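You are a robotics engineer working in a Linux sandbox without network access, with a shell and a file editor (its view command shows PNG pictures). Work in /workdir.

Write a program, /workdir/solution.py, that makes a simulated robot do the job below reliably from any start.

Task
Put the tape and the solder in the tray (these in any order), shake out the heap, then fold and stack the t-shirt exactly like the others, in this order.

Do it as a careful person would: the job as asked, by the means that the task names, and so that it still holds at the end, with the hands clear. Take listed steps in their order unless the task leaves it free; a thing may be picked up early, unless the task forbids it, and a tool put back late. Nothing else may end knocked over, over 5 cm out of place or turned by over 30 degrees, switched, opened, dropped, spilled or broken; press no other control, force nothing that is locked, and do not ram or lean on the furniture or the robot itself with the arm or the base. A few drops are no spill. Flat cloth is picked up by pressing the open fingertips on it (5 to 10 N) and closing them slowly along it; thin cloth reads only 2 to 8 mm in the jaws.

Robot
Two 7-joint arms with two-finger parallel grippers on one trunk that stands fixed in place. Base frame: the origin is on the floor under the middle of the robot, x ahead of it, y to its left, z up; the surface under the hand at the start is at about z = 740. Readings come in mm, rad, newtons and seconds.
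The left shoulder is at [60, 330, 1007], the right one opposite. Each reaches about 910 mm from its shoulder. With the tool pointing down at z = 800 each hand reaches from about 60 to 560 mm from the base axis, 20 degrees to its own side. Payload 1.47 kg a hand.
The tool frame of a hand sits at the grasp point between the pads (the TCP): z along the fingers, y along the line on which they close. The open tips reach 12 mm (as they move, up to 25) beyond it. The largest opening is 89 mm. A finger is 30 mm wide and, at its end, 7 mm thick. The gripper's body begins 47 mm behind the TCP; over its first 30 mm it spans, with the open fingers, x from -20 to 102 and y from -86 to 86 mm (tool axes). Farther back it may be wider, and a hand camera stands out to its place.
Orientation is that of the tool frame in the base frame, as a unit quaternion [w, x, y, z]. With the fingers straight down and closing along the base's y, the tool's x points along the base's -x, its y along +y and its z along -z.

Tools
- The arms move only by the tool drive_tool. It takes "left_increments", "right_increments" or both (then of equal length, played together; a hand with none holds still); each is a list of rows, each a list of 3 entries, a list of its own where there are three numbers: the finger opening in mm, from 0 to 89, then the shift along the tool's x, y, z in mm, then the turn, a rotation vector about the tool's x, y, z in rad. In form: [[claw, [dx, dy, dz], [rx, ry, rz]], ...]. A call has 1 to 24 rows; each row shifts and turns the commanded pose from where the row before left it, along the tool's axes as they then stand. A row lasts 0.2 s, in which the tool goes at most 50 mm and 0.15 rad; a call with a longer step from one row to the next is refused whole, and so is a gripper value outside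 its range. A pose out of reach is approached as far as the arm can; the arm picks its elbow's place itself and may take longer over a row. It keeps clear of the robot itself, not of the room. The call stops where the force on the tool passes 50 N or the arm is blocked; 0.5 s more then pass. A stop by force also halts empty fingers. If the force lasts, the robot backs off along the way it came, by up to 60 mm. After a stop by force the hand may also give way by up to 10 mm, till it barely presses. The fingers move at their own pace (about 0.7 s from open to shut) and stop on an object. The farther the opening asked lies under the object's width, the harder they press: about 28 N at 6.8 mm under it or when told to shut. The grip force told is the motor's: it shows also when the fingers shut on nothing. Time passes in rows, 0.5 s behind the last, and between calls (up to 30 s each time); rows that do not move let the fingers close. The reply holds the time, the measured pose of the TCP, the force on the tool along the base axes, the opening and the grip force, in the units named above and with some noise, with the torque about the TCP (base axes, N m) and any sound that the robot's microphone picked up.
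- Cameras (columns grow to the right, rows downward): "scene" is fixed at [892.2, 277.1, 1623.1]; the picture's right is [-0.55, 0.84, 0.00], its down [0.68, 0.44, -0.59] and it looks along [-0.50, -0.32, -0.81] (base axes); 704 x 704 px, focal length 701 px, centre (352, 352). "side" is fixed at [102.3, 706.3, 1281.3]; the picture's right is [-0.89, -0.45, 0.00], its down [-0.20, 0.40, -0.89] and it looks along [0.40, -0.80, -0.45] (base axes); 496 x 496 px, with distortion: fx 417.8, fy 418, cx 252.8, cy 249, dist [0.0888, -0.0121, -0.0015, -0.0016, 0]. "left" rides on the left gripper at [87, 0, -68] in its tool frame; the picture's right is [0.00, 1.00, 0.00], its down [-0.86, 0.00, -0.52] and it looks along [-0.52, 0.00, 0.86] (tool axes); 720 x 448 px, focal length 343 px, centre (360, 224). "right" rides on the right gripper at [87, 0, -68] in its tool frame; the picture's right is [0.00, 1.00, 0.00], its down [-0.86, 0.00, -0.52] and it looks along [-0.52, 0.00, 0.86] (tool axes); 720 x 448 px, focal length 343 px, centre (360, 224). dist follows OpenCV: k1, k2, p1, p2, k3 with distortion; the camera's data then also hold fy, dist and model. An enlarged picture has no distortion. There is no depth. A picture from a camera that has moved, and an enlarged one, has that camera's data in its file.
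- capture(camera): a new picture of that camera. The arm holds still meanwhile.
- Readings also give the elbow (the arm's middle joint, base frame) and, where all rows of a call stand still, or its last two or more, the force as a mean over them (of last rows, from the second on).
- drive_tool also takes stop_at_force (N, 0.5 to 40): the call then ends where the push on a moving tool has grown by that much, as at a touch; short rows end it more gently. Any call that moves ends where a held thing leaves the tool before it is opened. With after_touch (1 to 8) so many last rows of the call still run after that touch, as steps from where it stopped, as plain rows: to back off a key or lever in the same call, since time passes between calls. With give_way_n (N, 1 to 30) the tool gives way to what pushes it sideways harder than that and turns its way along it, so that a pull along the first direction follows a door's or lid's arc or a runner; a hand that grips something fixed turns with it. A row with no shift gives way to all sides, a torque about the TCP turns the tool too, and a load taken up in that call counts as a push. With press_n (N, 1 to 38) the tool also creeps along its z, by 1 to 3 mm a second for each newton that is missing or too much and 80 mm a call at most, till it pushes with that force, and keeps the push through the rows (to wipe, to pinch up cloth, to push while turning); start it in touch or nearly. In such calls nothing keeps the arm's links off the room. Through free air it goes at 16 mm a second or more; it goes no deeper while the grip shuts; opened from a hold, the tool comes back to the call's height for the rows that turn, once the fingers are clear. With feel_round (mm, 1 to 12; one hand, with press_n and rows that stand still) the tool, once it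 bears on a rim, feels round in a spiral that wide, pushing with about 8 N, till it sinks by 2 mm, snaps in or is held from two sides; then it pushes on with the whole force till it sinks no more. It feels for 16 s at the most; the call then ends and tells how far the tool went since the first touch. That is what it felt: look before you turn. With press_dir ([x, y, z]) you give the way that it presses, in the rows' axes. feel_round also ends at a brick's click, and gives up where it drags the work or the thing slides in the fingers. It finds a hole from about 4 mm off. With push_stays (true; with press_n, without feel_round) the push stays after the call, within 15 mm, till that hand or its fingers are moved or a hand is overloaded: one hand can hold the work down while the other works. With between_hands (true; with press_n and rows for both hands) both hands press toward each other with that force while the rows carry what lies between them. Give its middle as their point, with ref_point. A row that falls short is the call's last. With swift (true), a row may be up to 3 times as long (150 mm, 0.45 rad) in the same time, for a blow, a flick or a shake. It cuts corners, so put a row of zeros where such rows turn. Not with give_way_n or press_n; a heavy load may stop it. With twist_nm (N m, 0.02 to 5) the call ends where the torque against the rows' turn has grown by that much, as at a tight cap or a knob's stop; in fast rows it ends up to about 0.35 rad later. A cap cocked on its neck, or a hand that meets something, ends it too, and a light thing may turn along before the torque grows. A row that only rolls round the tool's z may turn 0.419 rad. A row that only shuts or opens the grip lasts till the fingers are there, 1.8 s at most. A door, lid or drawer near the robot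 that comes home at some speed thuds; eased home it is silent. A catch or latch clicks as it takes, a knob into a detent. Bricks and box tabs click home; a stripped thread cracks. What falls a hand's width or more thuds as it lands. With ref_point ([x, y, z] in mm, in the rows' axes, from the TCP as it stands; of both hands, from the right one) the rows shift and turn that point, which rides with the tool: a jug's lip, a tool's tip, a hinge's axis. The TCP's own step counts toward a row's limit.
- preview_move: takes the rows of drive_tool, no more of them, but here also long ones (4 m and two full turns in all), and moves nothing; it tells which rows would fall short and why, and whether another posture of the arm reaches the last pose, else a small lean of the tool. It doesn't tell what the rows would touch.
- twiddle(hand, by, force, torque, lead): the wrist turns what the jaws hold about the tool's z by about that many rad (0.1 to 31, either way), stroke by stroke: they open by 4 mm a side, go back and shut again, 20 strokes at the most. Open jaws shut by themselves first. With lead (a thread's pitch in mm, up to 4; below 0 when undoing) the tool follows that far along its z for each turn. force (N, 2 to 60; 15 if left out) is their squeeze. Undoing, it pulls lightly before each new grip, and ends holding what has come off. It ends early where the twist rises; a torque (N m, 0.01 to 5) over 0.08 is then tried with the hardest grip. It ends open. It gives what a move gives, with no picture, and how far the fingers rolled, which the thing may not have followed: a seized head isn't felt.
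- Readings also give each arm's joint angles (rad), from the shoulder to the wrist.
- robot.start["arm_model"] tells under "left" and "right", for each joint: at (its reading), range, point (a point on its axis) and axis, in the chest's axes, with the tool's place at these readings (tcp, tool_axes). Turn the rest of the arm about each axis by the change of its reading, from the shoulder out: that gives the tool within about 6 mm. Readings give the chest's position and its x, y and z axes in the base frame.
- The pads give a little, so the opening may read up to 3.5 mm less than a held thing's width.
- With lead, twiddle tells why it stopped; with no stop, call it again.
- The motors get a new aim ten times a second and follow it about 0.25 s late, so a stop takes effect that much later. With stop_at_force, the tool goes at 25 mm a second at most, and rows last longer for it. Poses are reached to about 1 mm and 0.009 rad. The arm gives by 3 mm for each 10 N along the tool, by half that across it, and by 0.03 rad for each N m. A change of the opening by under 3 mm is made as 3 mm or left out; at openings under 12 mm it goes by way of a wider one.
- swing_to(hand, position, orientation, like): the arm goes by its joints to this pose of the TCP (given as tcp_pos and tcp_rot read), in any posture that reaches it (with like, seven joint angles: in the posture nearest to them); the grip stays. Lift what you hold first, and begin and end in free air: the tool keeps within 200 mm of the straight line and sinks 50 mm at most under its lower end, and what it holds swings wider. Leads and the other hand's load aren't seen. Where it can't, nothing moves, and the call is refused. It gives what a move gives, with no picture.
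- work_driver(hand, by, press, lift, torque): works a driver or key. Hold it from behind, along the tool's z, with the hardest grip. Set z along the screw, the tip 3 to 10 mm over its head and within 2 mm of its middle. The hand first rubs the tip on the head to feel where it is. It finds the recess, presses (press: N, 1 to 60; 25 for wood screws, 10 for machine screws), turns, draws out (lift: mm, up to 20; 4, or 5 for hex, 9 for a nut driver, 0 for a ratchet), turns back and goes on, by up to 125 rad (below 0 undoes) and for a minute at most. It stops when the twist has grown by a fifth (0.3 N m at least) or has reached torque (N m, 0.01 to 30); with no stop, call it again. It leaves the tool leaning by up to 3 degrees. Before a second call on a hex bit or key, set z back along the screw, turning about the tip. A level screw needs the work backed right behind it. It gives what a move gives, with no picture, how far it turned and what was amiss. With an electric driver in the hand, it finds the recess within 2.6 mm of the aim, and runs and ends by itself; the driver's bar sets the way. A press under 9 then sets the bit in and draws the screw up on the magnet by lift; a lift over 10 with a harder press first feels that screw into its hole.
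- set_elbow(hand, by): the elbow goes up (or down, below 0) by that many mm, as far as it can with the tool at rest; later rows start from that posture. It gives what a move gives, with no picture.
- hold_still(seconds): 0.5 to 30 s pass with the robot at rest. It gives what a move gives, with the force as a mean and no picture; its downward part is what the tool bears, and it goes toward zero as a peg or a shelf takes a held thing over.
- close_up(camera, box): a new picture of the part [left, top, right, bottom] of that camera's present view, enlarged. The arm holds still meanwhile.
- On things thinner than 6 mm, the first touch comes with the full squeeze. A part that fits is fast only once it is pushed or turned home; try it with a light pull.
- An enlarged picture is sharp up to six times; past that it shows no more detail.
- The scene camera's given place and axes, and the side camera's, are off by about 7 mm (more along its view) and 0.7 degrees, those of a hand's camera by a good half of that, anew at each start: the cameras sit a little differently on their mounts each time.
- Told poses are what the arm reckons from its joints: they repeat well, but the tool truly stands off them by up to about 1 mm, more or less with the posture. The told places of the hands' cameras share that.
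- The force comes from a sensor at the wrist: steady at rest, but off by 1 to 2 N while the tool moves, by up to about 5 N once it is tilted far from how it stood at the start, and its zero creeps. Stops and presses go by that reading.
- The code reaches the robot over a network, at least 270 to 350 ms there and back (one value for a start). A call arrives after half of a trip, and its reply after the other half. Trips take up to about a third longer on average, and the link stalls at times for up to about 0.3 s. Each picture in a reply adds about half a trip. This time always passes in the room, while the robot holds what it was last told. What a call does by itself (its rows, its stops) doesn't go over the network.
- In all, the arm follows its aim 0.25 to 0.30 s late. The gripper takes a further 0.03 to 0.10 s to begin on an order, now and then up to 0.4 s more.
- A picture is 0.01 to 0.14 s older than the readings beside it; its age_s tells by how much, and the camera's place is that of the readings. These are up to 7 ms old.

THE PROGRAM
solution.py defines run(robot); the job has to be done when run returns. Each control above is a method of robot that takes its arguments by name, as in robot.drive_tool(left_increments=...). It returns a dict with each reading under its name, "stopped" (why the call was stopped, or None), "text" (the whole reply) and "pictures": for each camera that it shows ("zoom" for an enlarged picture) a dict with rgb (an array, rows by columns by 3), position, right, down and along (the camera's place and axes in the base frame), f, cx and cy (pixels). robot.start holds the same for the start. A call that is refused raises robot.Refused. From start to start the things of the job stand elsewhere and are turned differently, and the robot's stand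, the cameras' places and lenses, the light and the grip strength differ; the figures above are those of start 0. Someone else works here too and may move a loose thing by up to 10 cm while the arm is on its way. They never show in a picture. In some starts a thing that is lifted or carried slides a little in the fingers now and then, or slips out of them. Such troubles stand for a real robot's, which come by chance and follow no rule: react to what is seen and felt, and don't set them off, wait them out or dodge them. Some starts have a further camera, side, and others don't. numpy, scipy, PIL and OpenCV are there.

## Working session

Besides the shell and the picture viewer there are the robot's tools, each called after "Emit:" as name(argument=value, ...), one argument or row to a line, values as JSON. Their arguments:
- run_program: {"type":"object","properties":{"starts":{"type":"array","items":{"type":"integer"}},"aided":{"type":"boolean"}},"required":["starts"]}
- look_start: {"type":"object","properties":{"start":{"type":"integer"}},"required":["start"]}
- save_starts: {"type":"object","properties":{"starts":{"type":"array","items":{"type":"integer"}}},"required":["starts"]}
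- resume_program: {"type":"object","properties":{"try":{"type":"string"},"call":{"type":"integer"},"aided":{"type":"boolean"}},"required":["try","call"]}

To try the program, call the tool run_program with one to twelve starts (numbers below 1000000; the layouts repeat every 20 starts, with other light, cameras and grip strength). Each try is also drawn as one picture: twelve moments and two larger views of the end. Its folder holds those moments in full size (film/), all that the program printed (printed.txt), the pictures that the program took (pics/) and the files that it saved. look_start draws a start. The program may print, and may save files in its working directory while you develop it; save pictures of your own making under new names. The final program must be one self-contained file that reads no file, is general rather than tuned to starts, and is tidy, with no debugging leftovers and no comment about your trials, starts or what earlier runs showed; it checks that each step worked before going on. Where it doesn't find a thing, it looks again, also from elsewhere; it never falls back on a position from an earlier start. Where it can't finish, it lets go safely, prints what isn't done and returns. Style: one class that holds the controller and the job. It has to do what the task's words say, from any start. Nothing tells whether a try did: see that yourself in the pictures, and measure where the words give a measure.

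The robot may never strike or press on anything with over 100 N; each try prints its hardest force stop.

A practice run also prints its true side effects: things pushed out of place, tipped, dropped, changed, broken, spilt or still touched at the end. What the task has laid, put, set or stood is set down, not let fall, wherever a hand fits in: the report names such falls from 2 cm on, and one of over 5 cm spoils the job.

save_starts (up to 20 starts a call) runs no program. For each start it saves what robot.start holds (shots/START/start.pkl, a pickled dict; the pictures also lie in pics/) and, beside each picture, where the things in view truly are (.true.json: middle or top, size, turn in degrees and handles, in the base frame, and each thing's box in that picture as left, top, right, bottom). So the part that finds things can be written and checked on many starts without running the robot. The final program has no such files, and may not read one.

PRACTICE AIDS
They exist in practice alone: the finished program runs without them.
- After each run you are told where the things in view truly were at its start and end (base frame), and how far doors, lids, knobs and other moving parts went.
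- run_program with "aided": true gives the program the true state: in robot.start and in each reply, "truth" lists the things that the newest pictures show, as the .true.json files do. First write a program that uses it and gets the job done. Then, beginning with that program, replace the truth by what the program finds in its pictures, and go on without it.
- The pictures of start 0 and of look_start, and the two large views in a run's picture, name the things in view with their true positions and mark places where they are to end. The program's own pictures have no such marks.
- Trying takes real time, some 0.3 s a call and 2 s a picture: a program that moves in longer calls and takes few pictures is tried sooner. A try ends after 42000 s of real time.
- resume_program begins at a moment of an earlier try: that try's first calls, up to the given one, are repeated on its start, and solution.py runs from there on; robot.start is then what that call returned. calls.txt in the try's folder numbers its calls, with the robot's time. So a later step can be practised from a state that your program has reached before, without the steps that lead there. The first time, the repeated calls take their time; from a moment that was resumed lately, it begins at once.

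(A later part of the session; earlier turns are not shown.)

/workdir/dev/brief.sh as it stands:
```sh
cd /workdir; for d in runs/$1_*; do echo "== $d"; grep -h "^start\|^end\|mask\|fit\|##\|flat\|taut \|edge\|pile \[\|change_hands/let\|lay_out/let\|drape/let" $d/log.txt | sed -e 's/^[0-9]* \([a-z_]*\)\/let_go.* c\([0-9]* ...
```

Emit:
run_program(
  starts=[20,21,22,23,27,28,30,32,33,34,36,39],
  aided=true,
)

```text
start 20: the program ran to its end; ended at 656 s after 249 calls; force stops 0; side effects: none; picture: runs/041_start20/film.png
truly, at the start (base frame, mm): tape middle [350.0, -37.0, 749.0], turned -94.0 degrees; tray top [410.0, 95.0, 744.0], turned -107.0 degrees; solder middle [403.0, -437.0, 752.0], turned 97.0 degrees; red t-shirt middle [641.0, -240.0, 793.0], its own corners (two of the hem, then the upper outer ends) [[736.0, -268.0, 742.0], [687.0, -249.0, 741.0], [739.0, -159.0, 753.0], [719.0, -193.0, 744.0]], the middle of its top edge [617.0, -242.0, 833.0], 12% lying open; tray middle [410.0, 95.0, 753.0], turned -107.0 degrees
truly, at the end (base frame, mm): tape middle [414.0, 120.0, 753.0], turned -93.0 degrees; tray top [407.0, 92.0, 744.0], turned -107.0 degrees; solder middle [412.0, 61.0, 756.0], turned 97.0 degrees; red t-shirt middle [503.0, -688.0, 795.0], its own corners (two of the hem, then the upper outer ends) [[622.0, -609.0, 781.0], [615.0, -746.0, 791.0], [619.0, -760.0, 795.0], [594.0, -592.0, 809.0]], the middle of its top edge [680.0, -658.0, 781.0], 27% lying open; tray middle [407.0, 92.0, 753.0], turned -107.0 degrees; folded red t-shirt middle [525.0, -685.0, 769.0], turned -84.0 degrees

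start 21: the program ran to its end; ended at 430 s after 195 calls; force stops 0; side effects: none; picture: runs/041_start21/film.png
truly, at the start (base frame, mm): tape middle [370.0, -86.0, 749.0], turned -104.0 degrees; tray top [475.0, 119.0, 744.0], turned -115.0 degrees; solder middle [386.0, -460.0, 752.0], turned 97.0 degrees; red t-shirt middle [641.0, -241.0, 793.0], its own corners (two of the hem, then the upper outer ends) [[736.0, -268.0, 742.0], [687.0, -249.0, 741.0], [739.0, -159.0, 753.0], [719.0, -193.0, 744.0]], the middle of its top edge [617.0, -242.0, 833.0], 12% lying open; tray middle [475.0, 119.0, 753.0], turned -115.0 degrees
truly, at the end (base frame, mm): tape middle [485.0, 146.0, 753.0], turned -104.0 degrees; tray top [474.0, 120.0, 744.0], turned -115.0 degrees; solder middle [475.0, 86.0, 756.0], turned 98.0 degrees; red t-shirt middle [520.0, -693.0, 795.0], its own corners (two of the hem, then the upper outer ends) [[661.0, -654.0, 785.0], [637.0, -782.0, 784.0], [631.0, -748.0, 788.0], [589.0, -605.0, 794.0]], the middle of its top edge [702.0, -672.0, 781.0], 27% lying open; tray middle [474.0, 120.0, 753.0], turned -115.0 degrees; folded red t-shirt middle [546.0, -682.0, 769.0], turned -88.0 degrees

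start 22: the program ran to its end; ended at 247 s after 129 calls; force stops 0; side effects: none; picture: runs/041_start22/film.png
truly, at the start (base frame, mm): tape middle [349.0, -92.0, 749.0], turned -103.0 degrees; tray top [475.0, 88.0, 744.0], turned -73.0 degrees; solder middle [385.0, -419.0, 752.0], turned 61.0 degrees; red t-shirt middle [646.0, -241.0, 779.0], its own corners (two of the hem, then the upper outer ends) [[774.0, -246.0, 742.0], [634.0, -275.0, 741.0], [749.0, -133.0, 742.0], [731.0, -308.0, 741.0]], the middle of its top edge [512.0, -209.0, 744.0], 13% lying open; tray middle [475.0, 88.0, 753.0], turned -73.0 degrees
truly, at the end (base frame, mm): tape middle [471.0, 120.0, 753.0], turned -106.0 degrees; tray top [479.0, 93.0, 744.0], turned -73.0 degrees; solder middle [507.0, 69.0, 756.0], turned 60.0 degrees; red t-shirt middle [646.0, -241.0, 779.0], its own corners (two of the hem, then the upper outer ends) [[774.0, -246.0, 742.0], [634.0, -275.0, 741.0], [749.0, -133.0, 742.0], [731.0, -308.0, 741.0]], the middle of its top edge [512.0, -209.0, 744.0], 13% lying open; tray middle [479.0, 93.0, 753.0], turned -73.0 degrees; folded red t-shirt middle [547.0, -666.0, 769.0], turned -90.0 degrees
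tray: the fingers met something
tray: the fingers met something
tray: the fingers met something
tray: the fingers met something
Not done: the tray could not be moved

start 23: the program ran to its end; ended at 451 s after 196 calls; force stops 0; side effects: none; picture: runs/041_start23/film.png
truly, at the start (base frame, mm): tape middle [376.0, -89.0, 749.0], turned -97.0 degrees; tray top [442.0, 77.0, 744.0], turned -104.0 degrees; solder middle [362.0, -452.0, 752.0], turned 119.0 degrees; red t-shirt middle [641.0, -240.0, 793.0], its own corners (two of the hem, then the upper outer ends) [[736.0, -268.0, 742.0], [687.0, -249.0, 741.0], [739.0, -159.0, 753.0], [719.0, -193.0, 744.0]], the middle of its top edge [617.0, -242.0, 833.0], 12% lying open; tray middle [442.0, 77.0, 753.0], turned -104.0 degrees
truly, at the end (base frame, mm): tape middle [446.0, 104.0, 753.0], turned -97.0 degrees; tray top [440.0, 76.0, 744.0], turned -104.0 degrees; solder middle [447.0, 51.0, 756.0], turned 120.0 degrees; red t-shirt middle [509.0, -700.0, 795.0], its own corners (two of the hem, then the upper outer ends) [[645.0, -624.0, 787.0], [625.0, -785.0, 791.0], [596.0, -797.0, 808.0], [605.0, -630.0, 809.0]], the middle of its top edge [682.0, -722.0, 781.0], 27% lying open; tray middle [440.0, 76.0, 753.0], turned -104.0 degrees; folded red t-shirt middle [533.0, -699.0, 769.0], turned -93.0 degrees

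start 27: the program ran to its end; ended at 496 s after 208 calls; force stops 0; side effects: none; picture: runs/041_start27/film.png
truly, at the start (base frame, mm): tape middle [380.0, -46.0, 749.0], turned -57.0 degrees; tray top [406.0, 91.0, 744.0], turned -99.0 degrees; solder middle [405.0, -417.0, 752.0], turned 90.0 degrees; red t-shirt middle [651.0, -219.0, 793.0], its own corners (two of the hem, then the upper outer ends) [[556.0, -192.0, 742.0], [605.0, -210.0, 741.0], [553.0, -300.0, 753.0], [573.0, -267.0, 744.0]], the middle of its top edge [675.0, -217.0, 833.0], 12% lying open; tray middle [406.0, 91.0, 753.0], turned -99.0 degrees
truly, at the end (base frame, mm): tape middle [410.0, 118.0, 753.0], turned -57.0 degrees; tray top [406.0, 92.0, 744.0], turned -99.0 degrees; solder middle [416.0, 58.0, 756.0], turned 91.0 degrees; red t-shirt middle [533.0, -696.0, 793.0], its own corners (two of the hem, then the upper outer ends) [[653.0, -613.0, 785.0], [658.0, -758.0, 784.0], [652.0, -754.0, 799.0], [630.0, -617.0, 799.0]], the middle of its top edge [720.0, -668.0, 781.0], 30% lying open; tray middle [406.0, 92.0, 753.0], turned -99.0 degrees; folded red t-shirt middle [552.0, -688.0, 769.0], turned -82.0 degrees
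shaking out: stopped in row 9 (left hand): the held thing left the tool; the commanded pose is now the measured one

start 28: the program ran to its end; ended at 641 s after 258 calls; force stops 0; side effects: odds tray was pushed out of place; picture: runs/041_start28/film.png
truly, at the start (base frame, mm): tape middle [365.0, -44.0, 749.0], turned -76.0 degrees; tray top [404.0, 90.0, 744.0], turned -80.0 degrees; solder middle [379.0, -450.0, 752.0], turned 110.0 degrees; red t-shirt middle [646.0, -219.0, 779.0], its own corners (two of the hem, then the upper outer ends) [[518.0, -214.0, 742.0], [658.0, -184.0, 741.0], [543.0, -326.0, 742.0], [561.0, -151.0, 741.0]], the middle of its top edge [781.0, -251.0, 744.0], 13% lying open; tray middle [404.0, 90.0, 753.0], turned -80.0 degrees
truly, at the end (base frame, mm): tape middle [937.0, 352.0, 753.0], turned -92.0 degrees; tray top [934.0, 325.0, 744.0], turned -95.0 degrees; solder middle [947.0, 296.0, 756.0], turned 94.0 degrees; red t-shirt middle [538.0, -61.0, 745.0], its own corners (two of the hem, then the upper outer ends) [[890.0, 45.0, 758.0], [906.0, -243.0, 750.0], [343.0, -294.0, 746.0], [325.0, 72.0, 761.0]], the middle of its top edge [272.0, -44.0, 696.0], 71% lying open; tray middle [934.0, 325.0, 753.0], turned -95.0 degrees
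shirt: it is not the size of the others
on the table: the shirt was not found

start 30: the program ran to its end; ended at 197 s after 135 calls; force stops 0; side effects: none; picture: runs/041_start30/film.png
truly, at the start (base frame, mm): tape middle [380.0, -84.0, 749.0], turned -94.0 degrees; tray top [399.0, 81.0, 744.0], turned -108.0 degrees; solder middle [353.0, -474.0, 752.0], turned 111.0 degrees; red t-shirt middle [646.0, -219.0, 779.0], its own corners (two of the hem, then the upper outer ends) [[518.0, -214.0, 742.0], [658.0, -184.0, 741.0], [543.0, -326.0, 742.0], [561.0, -151.0, 741.0]], the middle of its top edge [781.0, -251.0, 744.0], 13% lying open; tray middle [399.0, 81.0, 753.0], turned -108.0 degrees
truly, at the end (base frame, mm): tape middle [405.0, 111.0, 753.0], turned -94.0 degrees; tray top [399.0, 81.0, 744.0], turned -108.0 degrees; solder middle [293.0, -126.0, 752.0], turned 51.0 degrees; red t-shirt middle [646.0, -219.0, 779.0], its own corners (two of the hem, then the upper outer ends) [[518.0, -214.0, 742.0], [658.0, -184.0, 741.0], [543.0, -326.0, 742.0], [561.0, -151.0, 741.0]], the middle of its top edge [781.0, -251.0, 744.0], 13% lying open; tray middle [399.0, 81.0, 753.0], turned -108.0 degrees
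solder: stopped in row 11 (right hand): the held thing left the tool; the commanded pose is now the measured one
solder: it is no longer there
solder: it is no longer there
solder: it is no longer there
solder: it is no longer there
solder: it is no longer there
solder: it is no longer there
solder: it is no longer there
solder: it is no longer there
solder: it is no longer there
solder: it is no longer there
solder: it is no longer there
solder: it is no longer there
solder: it is no longer there
solder: it is no longer there
Not done: the tape and the solder are not both in the tray

start 32: the program ran to its end; ended at 438 s after 194 calls; force stops 0; side effects: none; picture: runs/041_start32/film.png
truly, at the start (base frame, mm): tape middle [346.0, -86.0, 749.0], turned -107.0 degrees; tray top [454.0, 84.0, 744.0], turned -73.0 degrees; solder middle [373.0, -408.0, 752.0], turned 71.0 degrees; red t-shirt middle [651.0, -219.0, 793.0], its own corners (two of the hem, then the upper outer ends) [[556.0, -192.0, 742.0], [605.0, -210.0, 741.0], [553.0, -300.0, 753.0], [573.0, -267.0, 744.0]], the middle of its top edge [675.0, -217.0, 833.0], 12% lying open; tray middle [454.0, 84.0, 753.0], turned -73.0 degrees
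truly, at the end (base frame, mm): tape middle [439.0, 107.0, 753.0], turned -107.0 degrees; tray top [450.0, 84.0, 744.0], turned -73.0 degrees; solder middle [469.0, 57.0, 756.0], turned 72.0 degrees; red t-shirt middle [516.0, -707.0, 796.0], its own corners (two of the hem, then the upper outer ends) [[667.0, -632.0, 792.0], [640.0, -776.0, 797.0], [621.0, -765.0, 809.0], [591.0, -588.0, 796.0]], the middle of its top edge [685.0, -687.0, 781.0], 26% lying open; tray middle [450.0, 84.0, 753.0], turned -73.0 degrees; folded red t-shirt middle [545.0, -705.0, 769.0], turned -87.0 degrees

start 33: the program ran to its end; ended at 497 s after 209 calls; force stops 0; side effects: none; picture: runs/041_start33/film.png
truly, at the start (base frame, mm): tape middle [366.0, -41.0, 749.0], turned -96.0 degrees; tray top [431.0, 117.0, 744.0], turned -73.0 degrees; solder middle [403.0, -467.0, 752.0], turned 117.0 degrees; red t-shirt middle [641.0, -240.0, 793.0], its own corners (two of the hem, then the upper outer ends) [[736.0, -268.0, 742.0], [687.0, -249.0, 741.0], [739.0, -159.0, 753.0], [719.0, -193.0, 744.0]], the middle of its top edge [617.0, -242.0, 833.0], 12% lying open; tray middle [431.0, 117.0, 753.0], turned -73.0 degrees
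truly, at the end (base frame, mm): tape middle [423.0, 140.0, 753.0], turned -94.0 degrees; tray top [430.0, 118.0, 744.0], turned -73.0 degrees; solder middle [456.0, 89.0, 756.0], turned 118.0 degrees; red t-shirt middle [537.0, -689.0, 795.0], its own corners (two of the hem, then the upper outer ends) [[666.0, -652.0, 782.0], [619.0, -772.0, 786.0], [617.0, -765.0, 804.0], [648.0, -654.0, 788.0]], the middle of its top edge [723.0, -707.0, 781.0], 29% lying open; tray middle [430.0, 118.0, 753.0], turned -73.0 degrees; folded red t-shirt middle [558.0, -688.0, 769.0], turned -97.0 degrees

start 34: the program ran to its end; ended at 465 s after 192 calls; force stops 0; side effects: none; picture: runs/041_start34/film.png
truly, at the start (base frame, mm): tape middle [339.0, -41.0, 749.0], turned -100.0 degrees; tray top [472.0, 78.0, 744.0], turned -112.0 degrees; solder middle [402.0, -423.0, 752.0], turned 103.0 degrees; red t-shirt middle [651.0, -219.0, 793.0], its own corners (two of the hem, then the upper outer ends) [[556.0, -192.0, 742.0], [605.0, -210.0, 741.0], [553.0, -300.0, 753.0], [573.0, -267.0, 744.0]], the middle of its top edge [675.0, -217.0, 833.0], 12% lying open; tray middle [472.0, 78.0, 753.0], turned -112.0 degrees
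truly, at the end (base frame, mm): tape middle [478.0, 101.0, 753.0], turned -98.0 degrees; tray top [468.0, 76.0, 744.0], turned -112.0 degrees; solder middle [470.0, 46.0, 756.0], turned 103.0 degrees; red t-shirt middle [544.0, -686.0, 798.0], its own corners (two of the hem, then the upper outer ends) [[614.0, -596.0, 781.0], [676.0, -764.0, 785.0], [638.0, -801.0, 801.0], [639.0, -617.0, 797.0]], the middle of its top edge [723.0, -697.0, 781.0], 27% lying open; tray middle [468.0, 76.0, 753.0], turned -112.0 degrees; folded red t-shirt middle [577.0, -668.0, 769.0], turned -87.0 degrees

start 36: the program ran to its end; ended at 541 s after 233 calls; force stops 0; side effects: none; picture: runs/041_start36/film.png
truly, at the start (base frame, mm): tape middle [385.0, -33.0, 749.0], turned -117.0 degrees; tray top [449.0, 113.0, 744.0], turned -115.0 degrees; solder middle [398.0, -406.0, 752.0], turned 119.0 degrees; red t-shirt middle [646.0, -241.0, 779.0], its own corners (two of the hem, then the upper outer ends) [[774.0, -246.0, 742.0], [634.0, -275.0, 741.0], [749.0, -133.0, 742.0], [731.0, -308.0, 741.0]], the middle of its top edge [512.0, -209.0, 744.0], 13% lying open; tray middle [449.0, 113.0, 753.0], turned -115.0 degrees
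truly, at the end (base frame, mm): tape middle [463.0, 142.0, 753.0], turned -120.0 degrees; tray top [450.0, 116.0, 744.0], turned -115.0 degrees; solder middle [455.0, 79.0, 756.0], turned 122.0 degrees; red t-shirt middle [494.0, -724.0, 793.0], its own corners (two of the hem, then the upper outer ends) [[605.0, -659.0, 786.0], [591.0, -774.0, 789.0], [616.0, -829.0, 789.0], [563.0, -652.0, 802.0]], the middle of its top edge [685.0, -683.0, 781.0], 30% lying open; tray middle [450.0, 116.0, 753.0], turned -115.0 degrees; folded red t-shirt middle [504.0, -720.0, 769.0], turned -86.0 degrees
tape: it is no longer there
tray: the fingers met something
tray: the fingers met something

start 39: the program ran to its end; ended at 449 s after 193 calls; force stops 0; side effects: none; picture: runs/041_start39/film.png
truly, at the start (base frame, mm): tape middle [365.0, -100.0, 749.0], turned -71.0 degrees; tray top [437.0, 100.0, 744.0], turned -79.0 degrees; solder middle [356.0, -467.0, 752.0], turned 112.0 degrees; red t-shirt middle [651.0, -219.0, 793.0], its own corners (two of the hem, then the upper outer ends) [[556.0, -192.0, 742.0], [605.0, -210.0, 741.0], [553.0, -300.0, 753.0], [573.0, -267.0, 744.0]], the middle of its top edge [675.0, -217.0, 833.0], 12% lying open; tray middle [437.0, 100.0, 753.0], turned -79.0 degrees
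truly, at the end (base frame, mm): tape middle [429.0, 120.0, 753.0], turned -70.0 degrees; tray top [433.0, 96.0, 744.0], turned -79.0 degrees; solder middle [453.0, 71.0, 756.0], turned 112.0 degrees; red t-shirt middle [526.0, -723.0, 796.0], its own corners (two of the hem, then the upper outer ends) [[639.0, -675.0, 786.0], [620.0, -848.0, 792.0], [645.0, -780.0, 791.0], [619.0, -677.0, 803.0]], the middle of its top edge [720.0, -695.0, 781.0], 29% lying open; tray middle [433.0, 96.0, 753.0], turned -79.0 degrees; folded red t-shirt middle [536.0, -722.0, 769.0], turned -88.0 degrees
```

```bash
cd /workdir; bash dev/brief.sh 041 70; python3 dev/neat.py 041 2>&1 | cut -c1-260
```

```text
== runs/041_start20
start 18:43:05; pile [519,-692] 6.6 [361,285] [([522,-691,769],None)]; mask 1 41904 L0; fit [526,-235,6,180,0] 0.25; mask 2 84076 L0; taut 703; mask 3 110724 L0; fit [787,-104,356,0,-1] 0.621; mask 4 48844 L0; taut 431; mask 5 119080 L0; fit [567,-81,220,284,15] 0.628; mask 6 63872 L0; taut 652; mask 7 209320 L0; fit [743,-165,202,152,47] 0.953; mask 8 111792 L0; taut 752; mask 9 209724 L3496; fit [722,-123,130,229,83] 0.939;>change_hands@363; taut 635;>lay_out@389; mask 10 240392 L0; taut 445;>drape@423; mask 11 316244 L8; flat [559.7,-15.3,90.4,0.0,900.0]; mask 12 236896 L0; edge 1 [107,125,145]; mask 13 161612 L0; edge -1 [115,127,133]; mask 14 82404 L0; pile [518,-691] 7.0 [361,285] [([522,-691,769],None)]; pile [487,-435] 8.4 [361,289] [([491,-430,769],None)]; pile [470,-351] 10.6 [361,290] [([473,-347,769],None)]; mask 15 82532 L0;## stacked []; pile [467,-350] 9.4 [388,291] [([473,-347,769],None)]; pile [506,-612] 6.5 [387,291] [([513,-608,769],None)]; pile [517,-689] 6.0 [387,291] [([525,-685,769],None)];end 20:42:57;
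== runs/041_start21
start 18:43:03; pile [540,-687] 1.8 [360,284] [([544,-685,769],None)]; mask 1 41740 L4; fit [771,-251,0,360,0] 0.247; mask 2 91000 L0; taut 719; mask 3 225972 L0; fit [690,-118,126,230,96] 0.955; taut 691;>lay_out@190; mask 4 256556 L0; taut 450;>drape@221; mask 5 312896 L16; flat [544.9,-18.0,90.8,0.0,900.0]; mask 6 239724 L36; edge 1 [126,135,138]; mask 7 162404 L0; edge -1 [117,124,128]; mask 8 75828 L4; pile [538,-687] 2.1 [359,284] [([544,-685,769],None)]; pile [489,-418] 10.3 [362,289] [([493,-412,769],None)]; pile [472,-340] 10.6 [360,289] [([476,-333,769],None)]; mask 9 75804 L0;## stacked []; pile [466,-344] 8.8 [394,302] [([476,-333,769],None)]; pile [514,-615] 1.7 [392,300] [([527,-605,769],None)]; pile [532,-692] 1.5 [393,301] [([546,-682,769],None)];end 19:57:51;
== runs/041_start22
start 18:43:04; pile [541,-662] -0.4 [355,279] [([547,-666,769],None)];## tray: the fingers met something;## tray: the fingers met something;## tray: the fingers met something;## tray: the fingers met something;## Not done: the tray could not be moved; pile [542,-662] -0.4 [353,279] [([547,-666,769],None)];end 18:47:28;
== runs/041_start23
start 18:43:22; pile [534,-703] -3.4 [356,281] [([536,-704,769],None)]; mask 1 40712 L0; fit [788,-224,2,0,1] 0.241; mask 2 83788 L0; taut 755; mask 3 228532 L0; fit [687,-123,128,225,96] 0.963; taut 672;>lay_out@200; mask 4 252488 L0; taut 454;>drape@230; mask 5 317192 L0; flat [554.1,-24.8,88.5,0.0,900.0]; mask 6 243512 L4; edge 1 [124,133,137]; mask 7 167152 L0; edge -1 [120,128,133]; mask 8 79340 L0; pile [534,-704] -3.2 [355,281] [([536,-704,769],None)]; pile [494,-432] 6.5 [356,285] [([496,-431,769],None)]; pile [479,-354] 8.3 [356,286] [([481,-351,769],None)]; mask 9 79360 L0;## stacked []; pile [474,-354] 6.4 [369,299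] [([481,-351,769],None)]; pile [514,-624] -5.2 [370,296] [([522,-621,769],None)]; pile [526,-703] -5.0 [372,297] [([533,-699,769],None)];end 20:01:52;
== runs/041_start27
start 18:43:04; pile [548,-690] 6.8 [361,284] [([551,-691,769],None)]; mask 1 48704 L0; fit [672,-340,103,180,0] 0.289; mask 2 84036 L0;## shaking out: stopped in row 9 (left hand): the held thing left the ; mask 3 56300 L0; fit [382,143,261,181,0] 0.516; mask 4 74656 L0; taut 628; mask 5 212736 L0; fit [706,-119,56,305,96] 0.889; taut 702;>lay_out@246; mask 6 241908 L0; taut 456;>drape@280; mask 7 317396 L16; flat [559.5,-14.6,87.9,0.0,900.0]; mask 8 242532 L0; edge 1 [119,135,140]; mask 9 159136 L8; edge -1 [108,116,124]; mask 10 78648 L0; pile [548,-690] 7.1 [361,285] [([551,-691,769],None)]; pile [500,-430] 7.2 [359,290] [([504,-427,769],None)]; pile [481,-346] 7.9 [362,289] [([484,-345,769],None)]; mask 11 78672 L0;## stacked []; pile [480,-353] 7.2 [394,309] [([484,-345,769],None)]; pile [532,-617] 7.4 [390,310] [([533,-608,769],None)]; pile [551,-695] 8.1 [390,311] [([552,-688,769],None)];end 20:18:23;
== runs/041_start28
start 18:43:04; pile [523,-670] 0.0 [358,284] [([525,-668,769],None)]; mask 1 47632 L364; fit [676,-114,83,360,0] 0.284; mask 2 87652 L680; taut 731; mask 3 204704 L0; fit [754,-113,125,234,67] 0.91; taut 688;>lay_out@211; mask 4 275840 L0; taut 470;>drape@246; mask 5 317468 L0; flat [555.1,-23.2,91.6,0.0,900.0]; mask 6 234800 L0; edge 1 [112,121,127]; mask 7 167604 L0; edge -1 [114,140,163]; mask 8 83444 L0; pile [523,-671] 0.5 [360,283] [([525,-668,769],None)]; pile [489,-483] 9.3 [360,290] [([491,-476,769],None)]; pile [475,-403] 9.2 [361,291] [([477,-397,769],None)]; mask 9 83472 L0;## stacked ['it is not the size of the others'];## shirt: it is not the size of the others;##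 on the table: the shirt was not found; pile [475,-404] 9.6 [361,291] [([477,-397,769],None)]; pile [512,-588] 0.0 [360,284] [([513,-587,769],None)]; pile [516,-669] 0.0 [360,282] [([519,-666,769],None)]; mask 10 45892 L2864; fit [440,219,19,180,-5] 0.356; mask 11 77432 L0; taut 491; mask 12 185376 L4084; fit [477,-102,90,77,18] 0.819; mask 13 99308 L2456; taut 568; mask 14 198164 L0; fit [757,-117,114,244,52] 0.902; taut 651;>lay_out@582; mask 15 291784 L0; taut 459;>drape@615; mask 16 318056 L0; flat [553.7,-27.0,91.9,0.0,900.0];## capped;end 20:46:18;
== runs/041_start30
start 18:43:22;## solder: stopped in row 11 (right hand): the held thing left the too;## solder: it is no longer there;## solder: it is no longer there;## solder: it is no longer there;## solder: it is no longer there;## solder: it is no longer there;## solder: it is no longer there;## solder: it is no longer there;## solder: it is no longer there;## solder: it is no longer there;## solder: it is no longer there;## solder: it is no longer there;## solder: it is no longer there;## solder: it is no longer there;## solder: it is no longer there;## Not done: the tape and the solder are not both in the tray;end 18:46:39;
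== runs/041_start32
start 18:43:22; pile [540,-710] 2.9 [351,278] [([543,-713,769],None)]; mask 1 46160 L0; fit [601,-94,114,0,1] 0.273; mask 2 90776 L0; taut 741; mask 3 215484 L0; fit [710,-134,131,229,88] 0.955; taut 672;>lay_out@194; mask 4 264612 L0; taut 445;>drape@224; mask 5 305092 L224; flat [551.0,-25.2,89.5,0.0,900.0]; mask 6 235320 L160; edge 1 [116,126,141]; mask 7 160476 L164; edge -1 [116,124,132]; mask 8 77920 L112; pile [539,-710] 2.6 [352,278] [([543,-713,769],None)]; pile [495,-449] 7.8 [352,281] [([499,-448,769],None)]; pile [478,-373] 8.3 [351,281] [([482,-371,769],None)]; mask 9 77988 L192;## stacked []; pile [472,-378] 6.5 [370,297] [([482,-371,769],None)]; pile [516,-634] 2.0 [369,296] [([528,-627,769],None)]; pile [532,-711] 1.6 [369,297] [([545,-705,769],None)];end 20:03:25;
== runs/041_start33
start 18:43:23; pile [555,-691] -7.2 [357,283] [([560,-689,769],None)]; mask 1 41352 L0; fit [772,-219,2,0,-1] 0.245; mask 2 74888 L0; taut 672; mask 3 120332 L0; fit [816,-86,356,0,-3] 0.661; mask 4 94664 L0; taut 708; mask 5 217876 L0; fit [724,-104,48,308,68] 0.919; taut 630;>lay_out@245; mask 6 244952 L0; taut 446;>drape@279; mask 7 313060 L0; flat [560.0,-38.4,93.0,0.0,900.0]; mask 8 238204 L0; edge 1 [123,133,136]; mask 9 161852 L0; edge -1 [107,127,136]; mask 10 78380 L0; pile [555,-690] -6.7 [357,283] [([560,-689,769],None)]; pile [497,-457] 8.4 [359,287] [([501,-454,769],None)]; pile [474,-379] 9.3 [359,289] [([479,-375,769],None)]; mask 11 78336 L4;## stacked []; pile [474,-383] 9.5 [383,301] [([479,-375,769],None)]; pile [523,-617] -7.5 [383,302] [([531,-610,769],None)]; pile [550,-695] -8.3 [383,304] [([558,-688,769],None)];end 20:15:21;
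== runs/041_start34
start 18:43:02; pile [560,-674] 3.3 [360,284] [([568,-674,769],None)]; mask 1 48104 L0; fit [703,-335,104,180,0] 0.287; mask 2 92360 L0; taut 715; mask 3 214212 L0; fit [703,-133,132,227,83] 0.942; taut 678;>lay_out@209; mask 4 250404 L0; taut 442;>drape@244; mask 5 309960 L0; flat [550.1,-26.1,90.4,0.0,900.0]; mask 6 230456 L0; edge 1 [116,127,135]; mask 7 161844 L0; edge -1 [120,129,135]; mask 8 77072 L0; pile [560,-675] 3.5 [360,283] [([568,-674,769],None)]; pile [518,-444] 2.2 [359,292] [([525,-439,769],None)]; pile [487,-366] 6.8 [361,293] [([494,-359,769],None)]; mask 9 76996 L0;## stacked []; pile [474,-375] 7.2 [391,309] [([494,-359,769],None)]; pile [537,-609] 4.9 [387,308] [([554,-592,769],None)]; pile [560,-685] 4.5 [389,310] [([577,-668,769],None)];end 20:08:20;
== runs/041_start36
start 18:43:20;## tape: it is no longer there; pile [507,-724] 3.4 [355,281] [([505,-729,769],None)];## tray: the fingers met something;## tray: the fingers met something; mask 1 43136 L548; fit [688,-365,102,180,0] 0.256; mask 2 38396 L0; taut 395; mask 3 113636 L0; fit [615,-74,210,278,29] 0.606; mask 4 93904 L0; taut 770; mask 5 221912 L5992; fit [698,-141,135,226,91] 0.96;>change_hands@272; taut 583;>lay_out@301; mask 6 212392 L5416; taut 457;>drape@332; mask 7 317980 L0; flat [566.4,-31.3,93.4,0.0,900.0]; mask 8 240772 L0; edge 1 [125,133,138]; mask 9 162900 L0; edge -1 [112,124,132]; mask 10 80640 L0; pile [505,-725] 3.4 [354,281] [([505,-729,769],None)]; pile [483,-456] 7.4 [356,286] [([482,-457,769],None)]; pile [477,-376] 7.9 [356,285] [([476,-376,769],None)]; mask 11 80640 L0;## stacked []; pile [485,-372] 8.5 [387,305] [([476,-376,769],None)]; pile [504,-639] 5.6 [388,306] [([496,-642,769],None)]; pile [511,-718] 6.0 [389,306] [([504,-720,769],None)];end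 20:21:45;
== runs/041_start39
start 18:43:20; pile [539,-725] 1.7 [355,281] [([537,-726,769],None)]; mask 1 47648 L0; fit [631,-94,107,0,0] 0.282; mask 2 93864 L0; taut 723; mask 3 217272 L0; fit [721,-133,132,227,85] 0.953; taut 640;>lay_out@209; mask 4 253456 L0; taut 439;>drape@243; mask 5 309552 L128; flat [556.5,-34.6,92.2,0.0,900.0]; mask 6 233092 L228; edge 1 [113,124,129]; mask 7 153224 L228; edge -1 [110,122,130]; mask 8 79292 L248; pile [540,-726] 1.8 [356,281] [([537,-726,769],None)]; pile [485,-458] 10.8 [355,286] [([483,-455,769],None)]; pile [470,-381] 10.0 [355,286] [([468,-378,769],None)]; mask 9 78968 L244;## stacked []; pile [477,-380] 11.7 [388,302] [([468,-378,769],None)]; pile [526,-647] 3.9 [389,301] [([518,-643,769],None)]; pile [542,-727] 4.0 [390,301] [([536,-722,769],None)];end 20:08:25;
041_start20 head 90.4 hem 0.2 fold 2.8@344 mid [1,-1,-1,0,6] w [216,242,256,256,278] pack [-5,2,3] [264,272,284] => tilt 2.4 print [-4,85] far 169 near 179 L [218,219] R [46,49] rect [268,348]
041_start21 head 90.8 hem 2.2 fold 8.9@347 mid [2,4,5,5,10] w [236,254,264,264,254] pack [12,13,11] [276,274,260] => tilt -0.4 print [-2,80] far 169 near 175 L [213,218] R [50,58] rect [276,344]
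041_start23 head 88.5 hem 2.6 fold 7.0@345 mid [3,3,3,0,0] w [236,256,262,262,266] pack [4,3,0] [268,266,266] => tilt 0.8 print [-6,80] far 165 near 178 L [209,218] R [52,54] rect [272,340]
041_start28 head 91.6 hem -0.6 fold -0.4@345 mid [2,-2,-5,-14,-22] w [222,252,266,272,286] pack [-10,-17,-24] [280,278,286] => tilt -4.2 print [20,-10] far 186 near 181 L [146,153] R [151,164] rect [314,366]
runs/041_start30 failed IndexError('list index out of range')
041_start32 head 89.5 hem 1.4 fold 6.1@359 mid [-1,1,1,1,6] w [222,244,254,254,274] pack [-4,-7,9] [266,286,280] => tilt 0.2 print [-6,78] far 162 near 174 L [208,213] R [48,55] rect [269,335]
041_start33 head 93.0 hem -2.2 fold -2.6@343 mid [5,2,0,4,13] w [222,258,272,265,239] pack [-4,2,15] [285,273,243] => tilt 0.8 print [-10,81] far 162 near 183 L [210,219] R [53,55] rect [275,343]
041_start36 head 93.4 hem -2.2 fold -3.4@339 mid [6,7,2,1,1] w [230,257,269,259,247] pack [-6,-7,2] [275,274,257] => tilt 0.2 print [4,82] far 174 near 165 L [211,218] R [48,54] rect [272,339]
041_start39 head 92.2 hem 0.1 fold 4.5@335 mid [0,1,0,2,5] w [210,239,255,248,249] pack [-2,2,-5] [265,250,265] => tilt -0.2 print [0,78] far 170 near 169 L [211,216] R [49,59] rect [272,338]
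```

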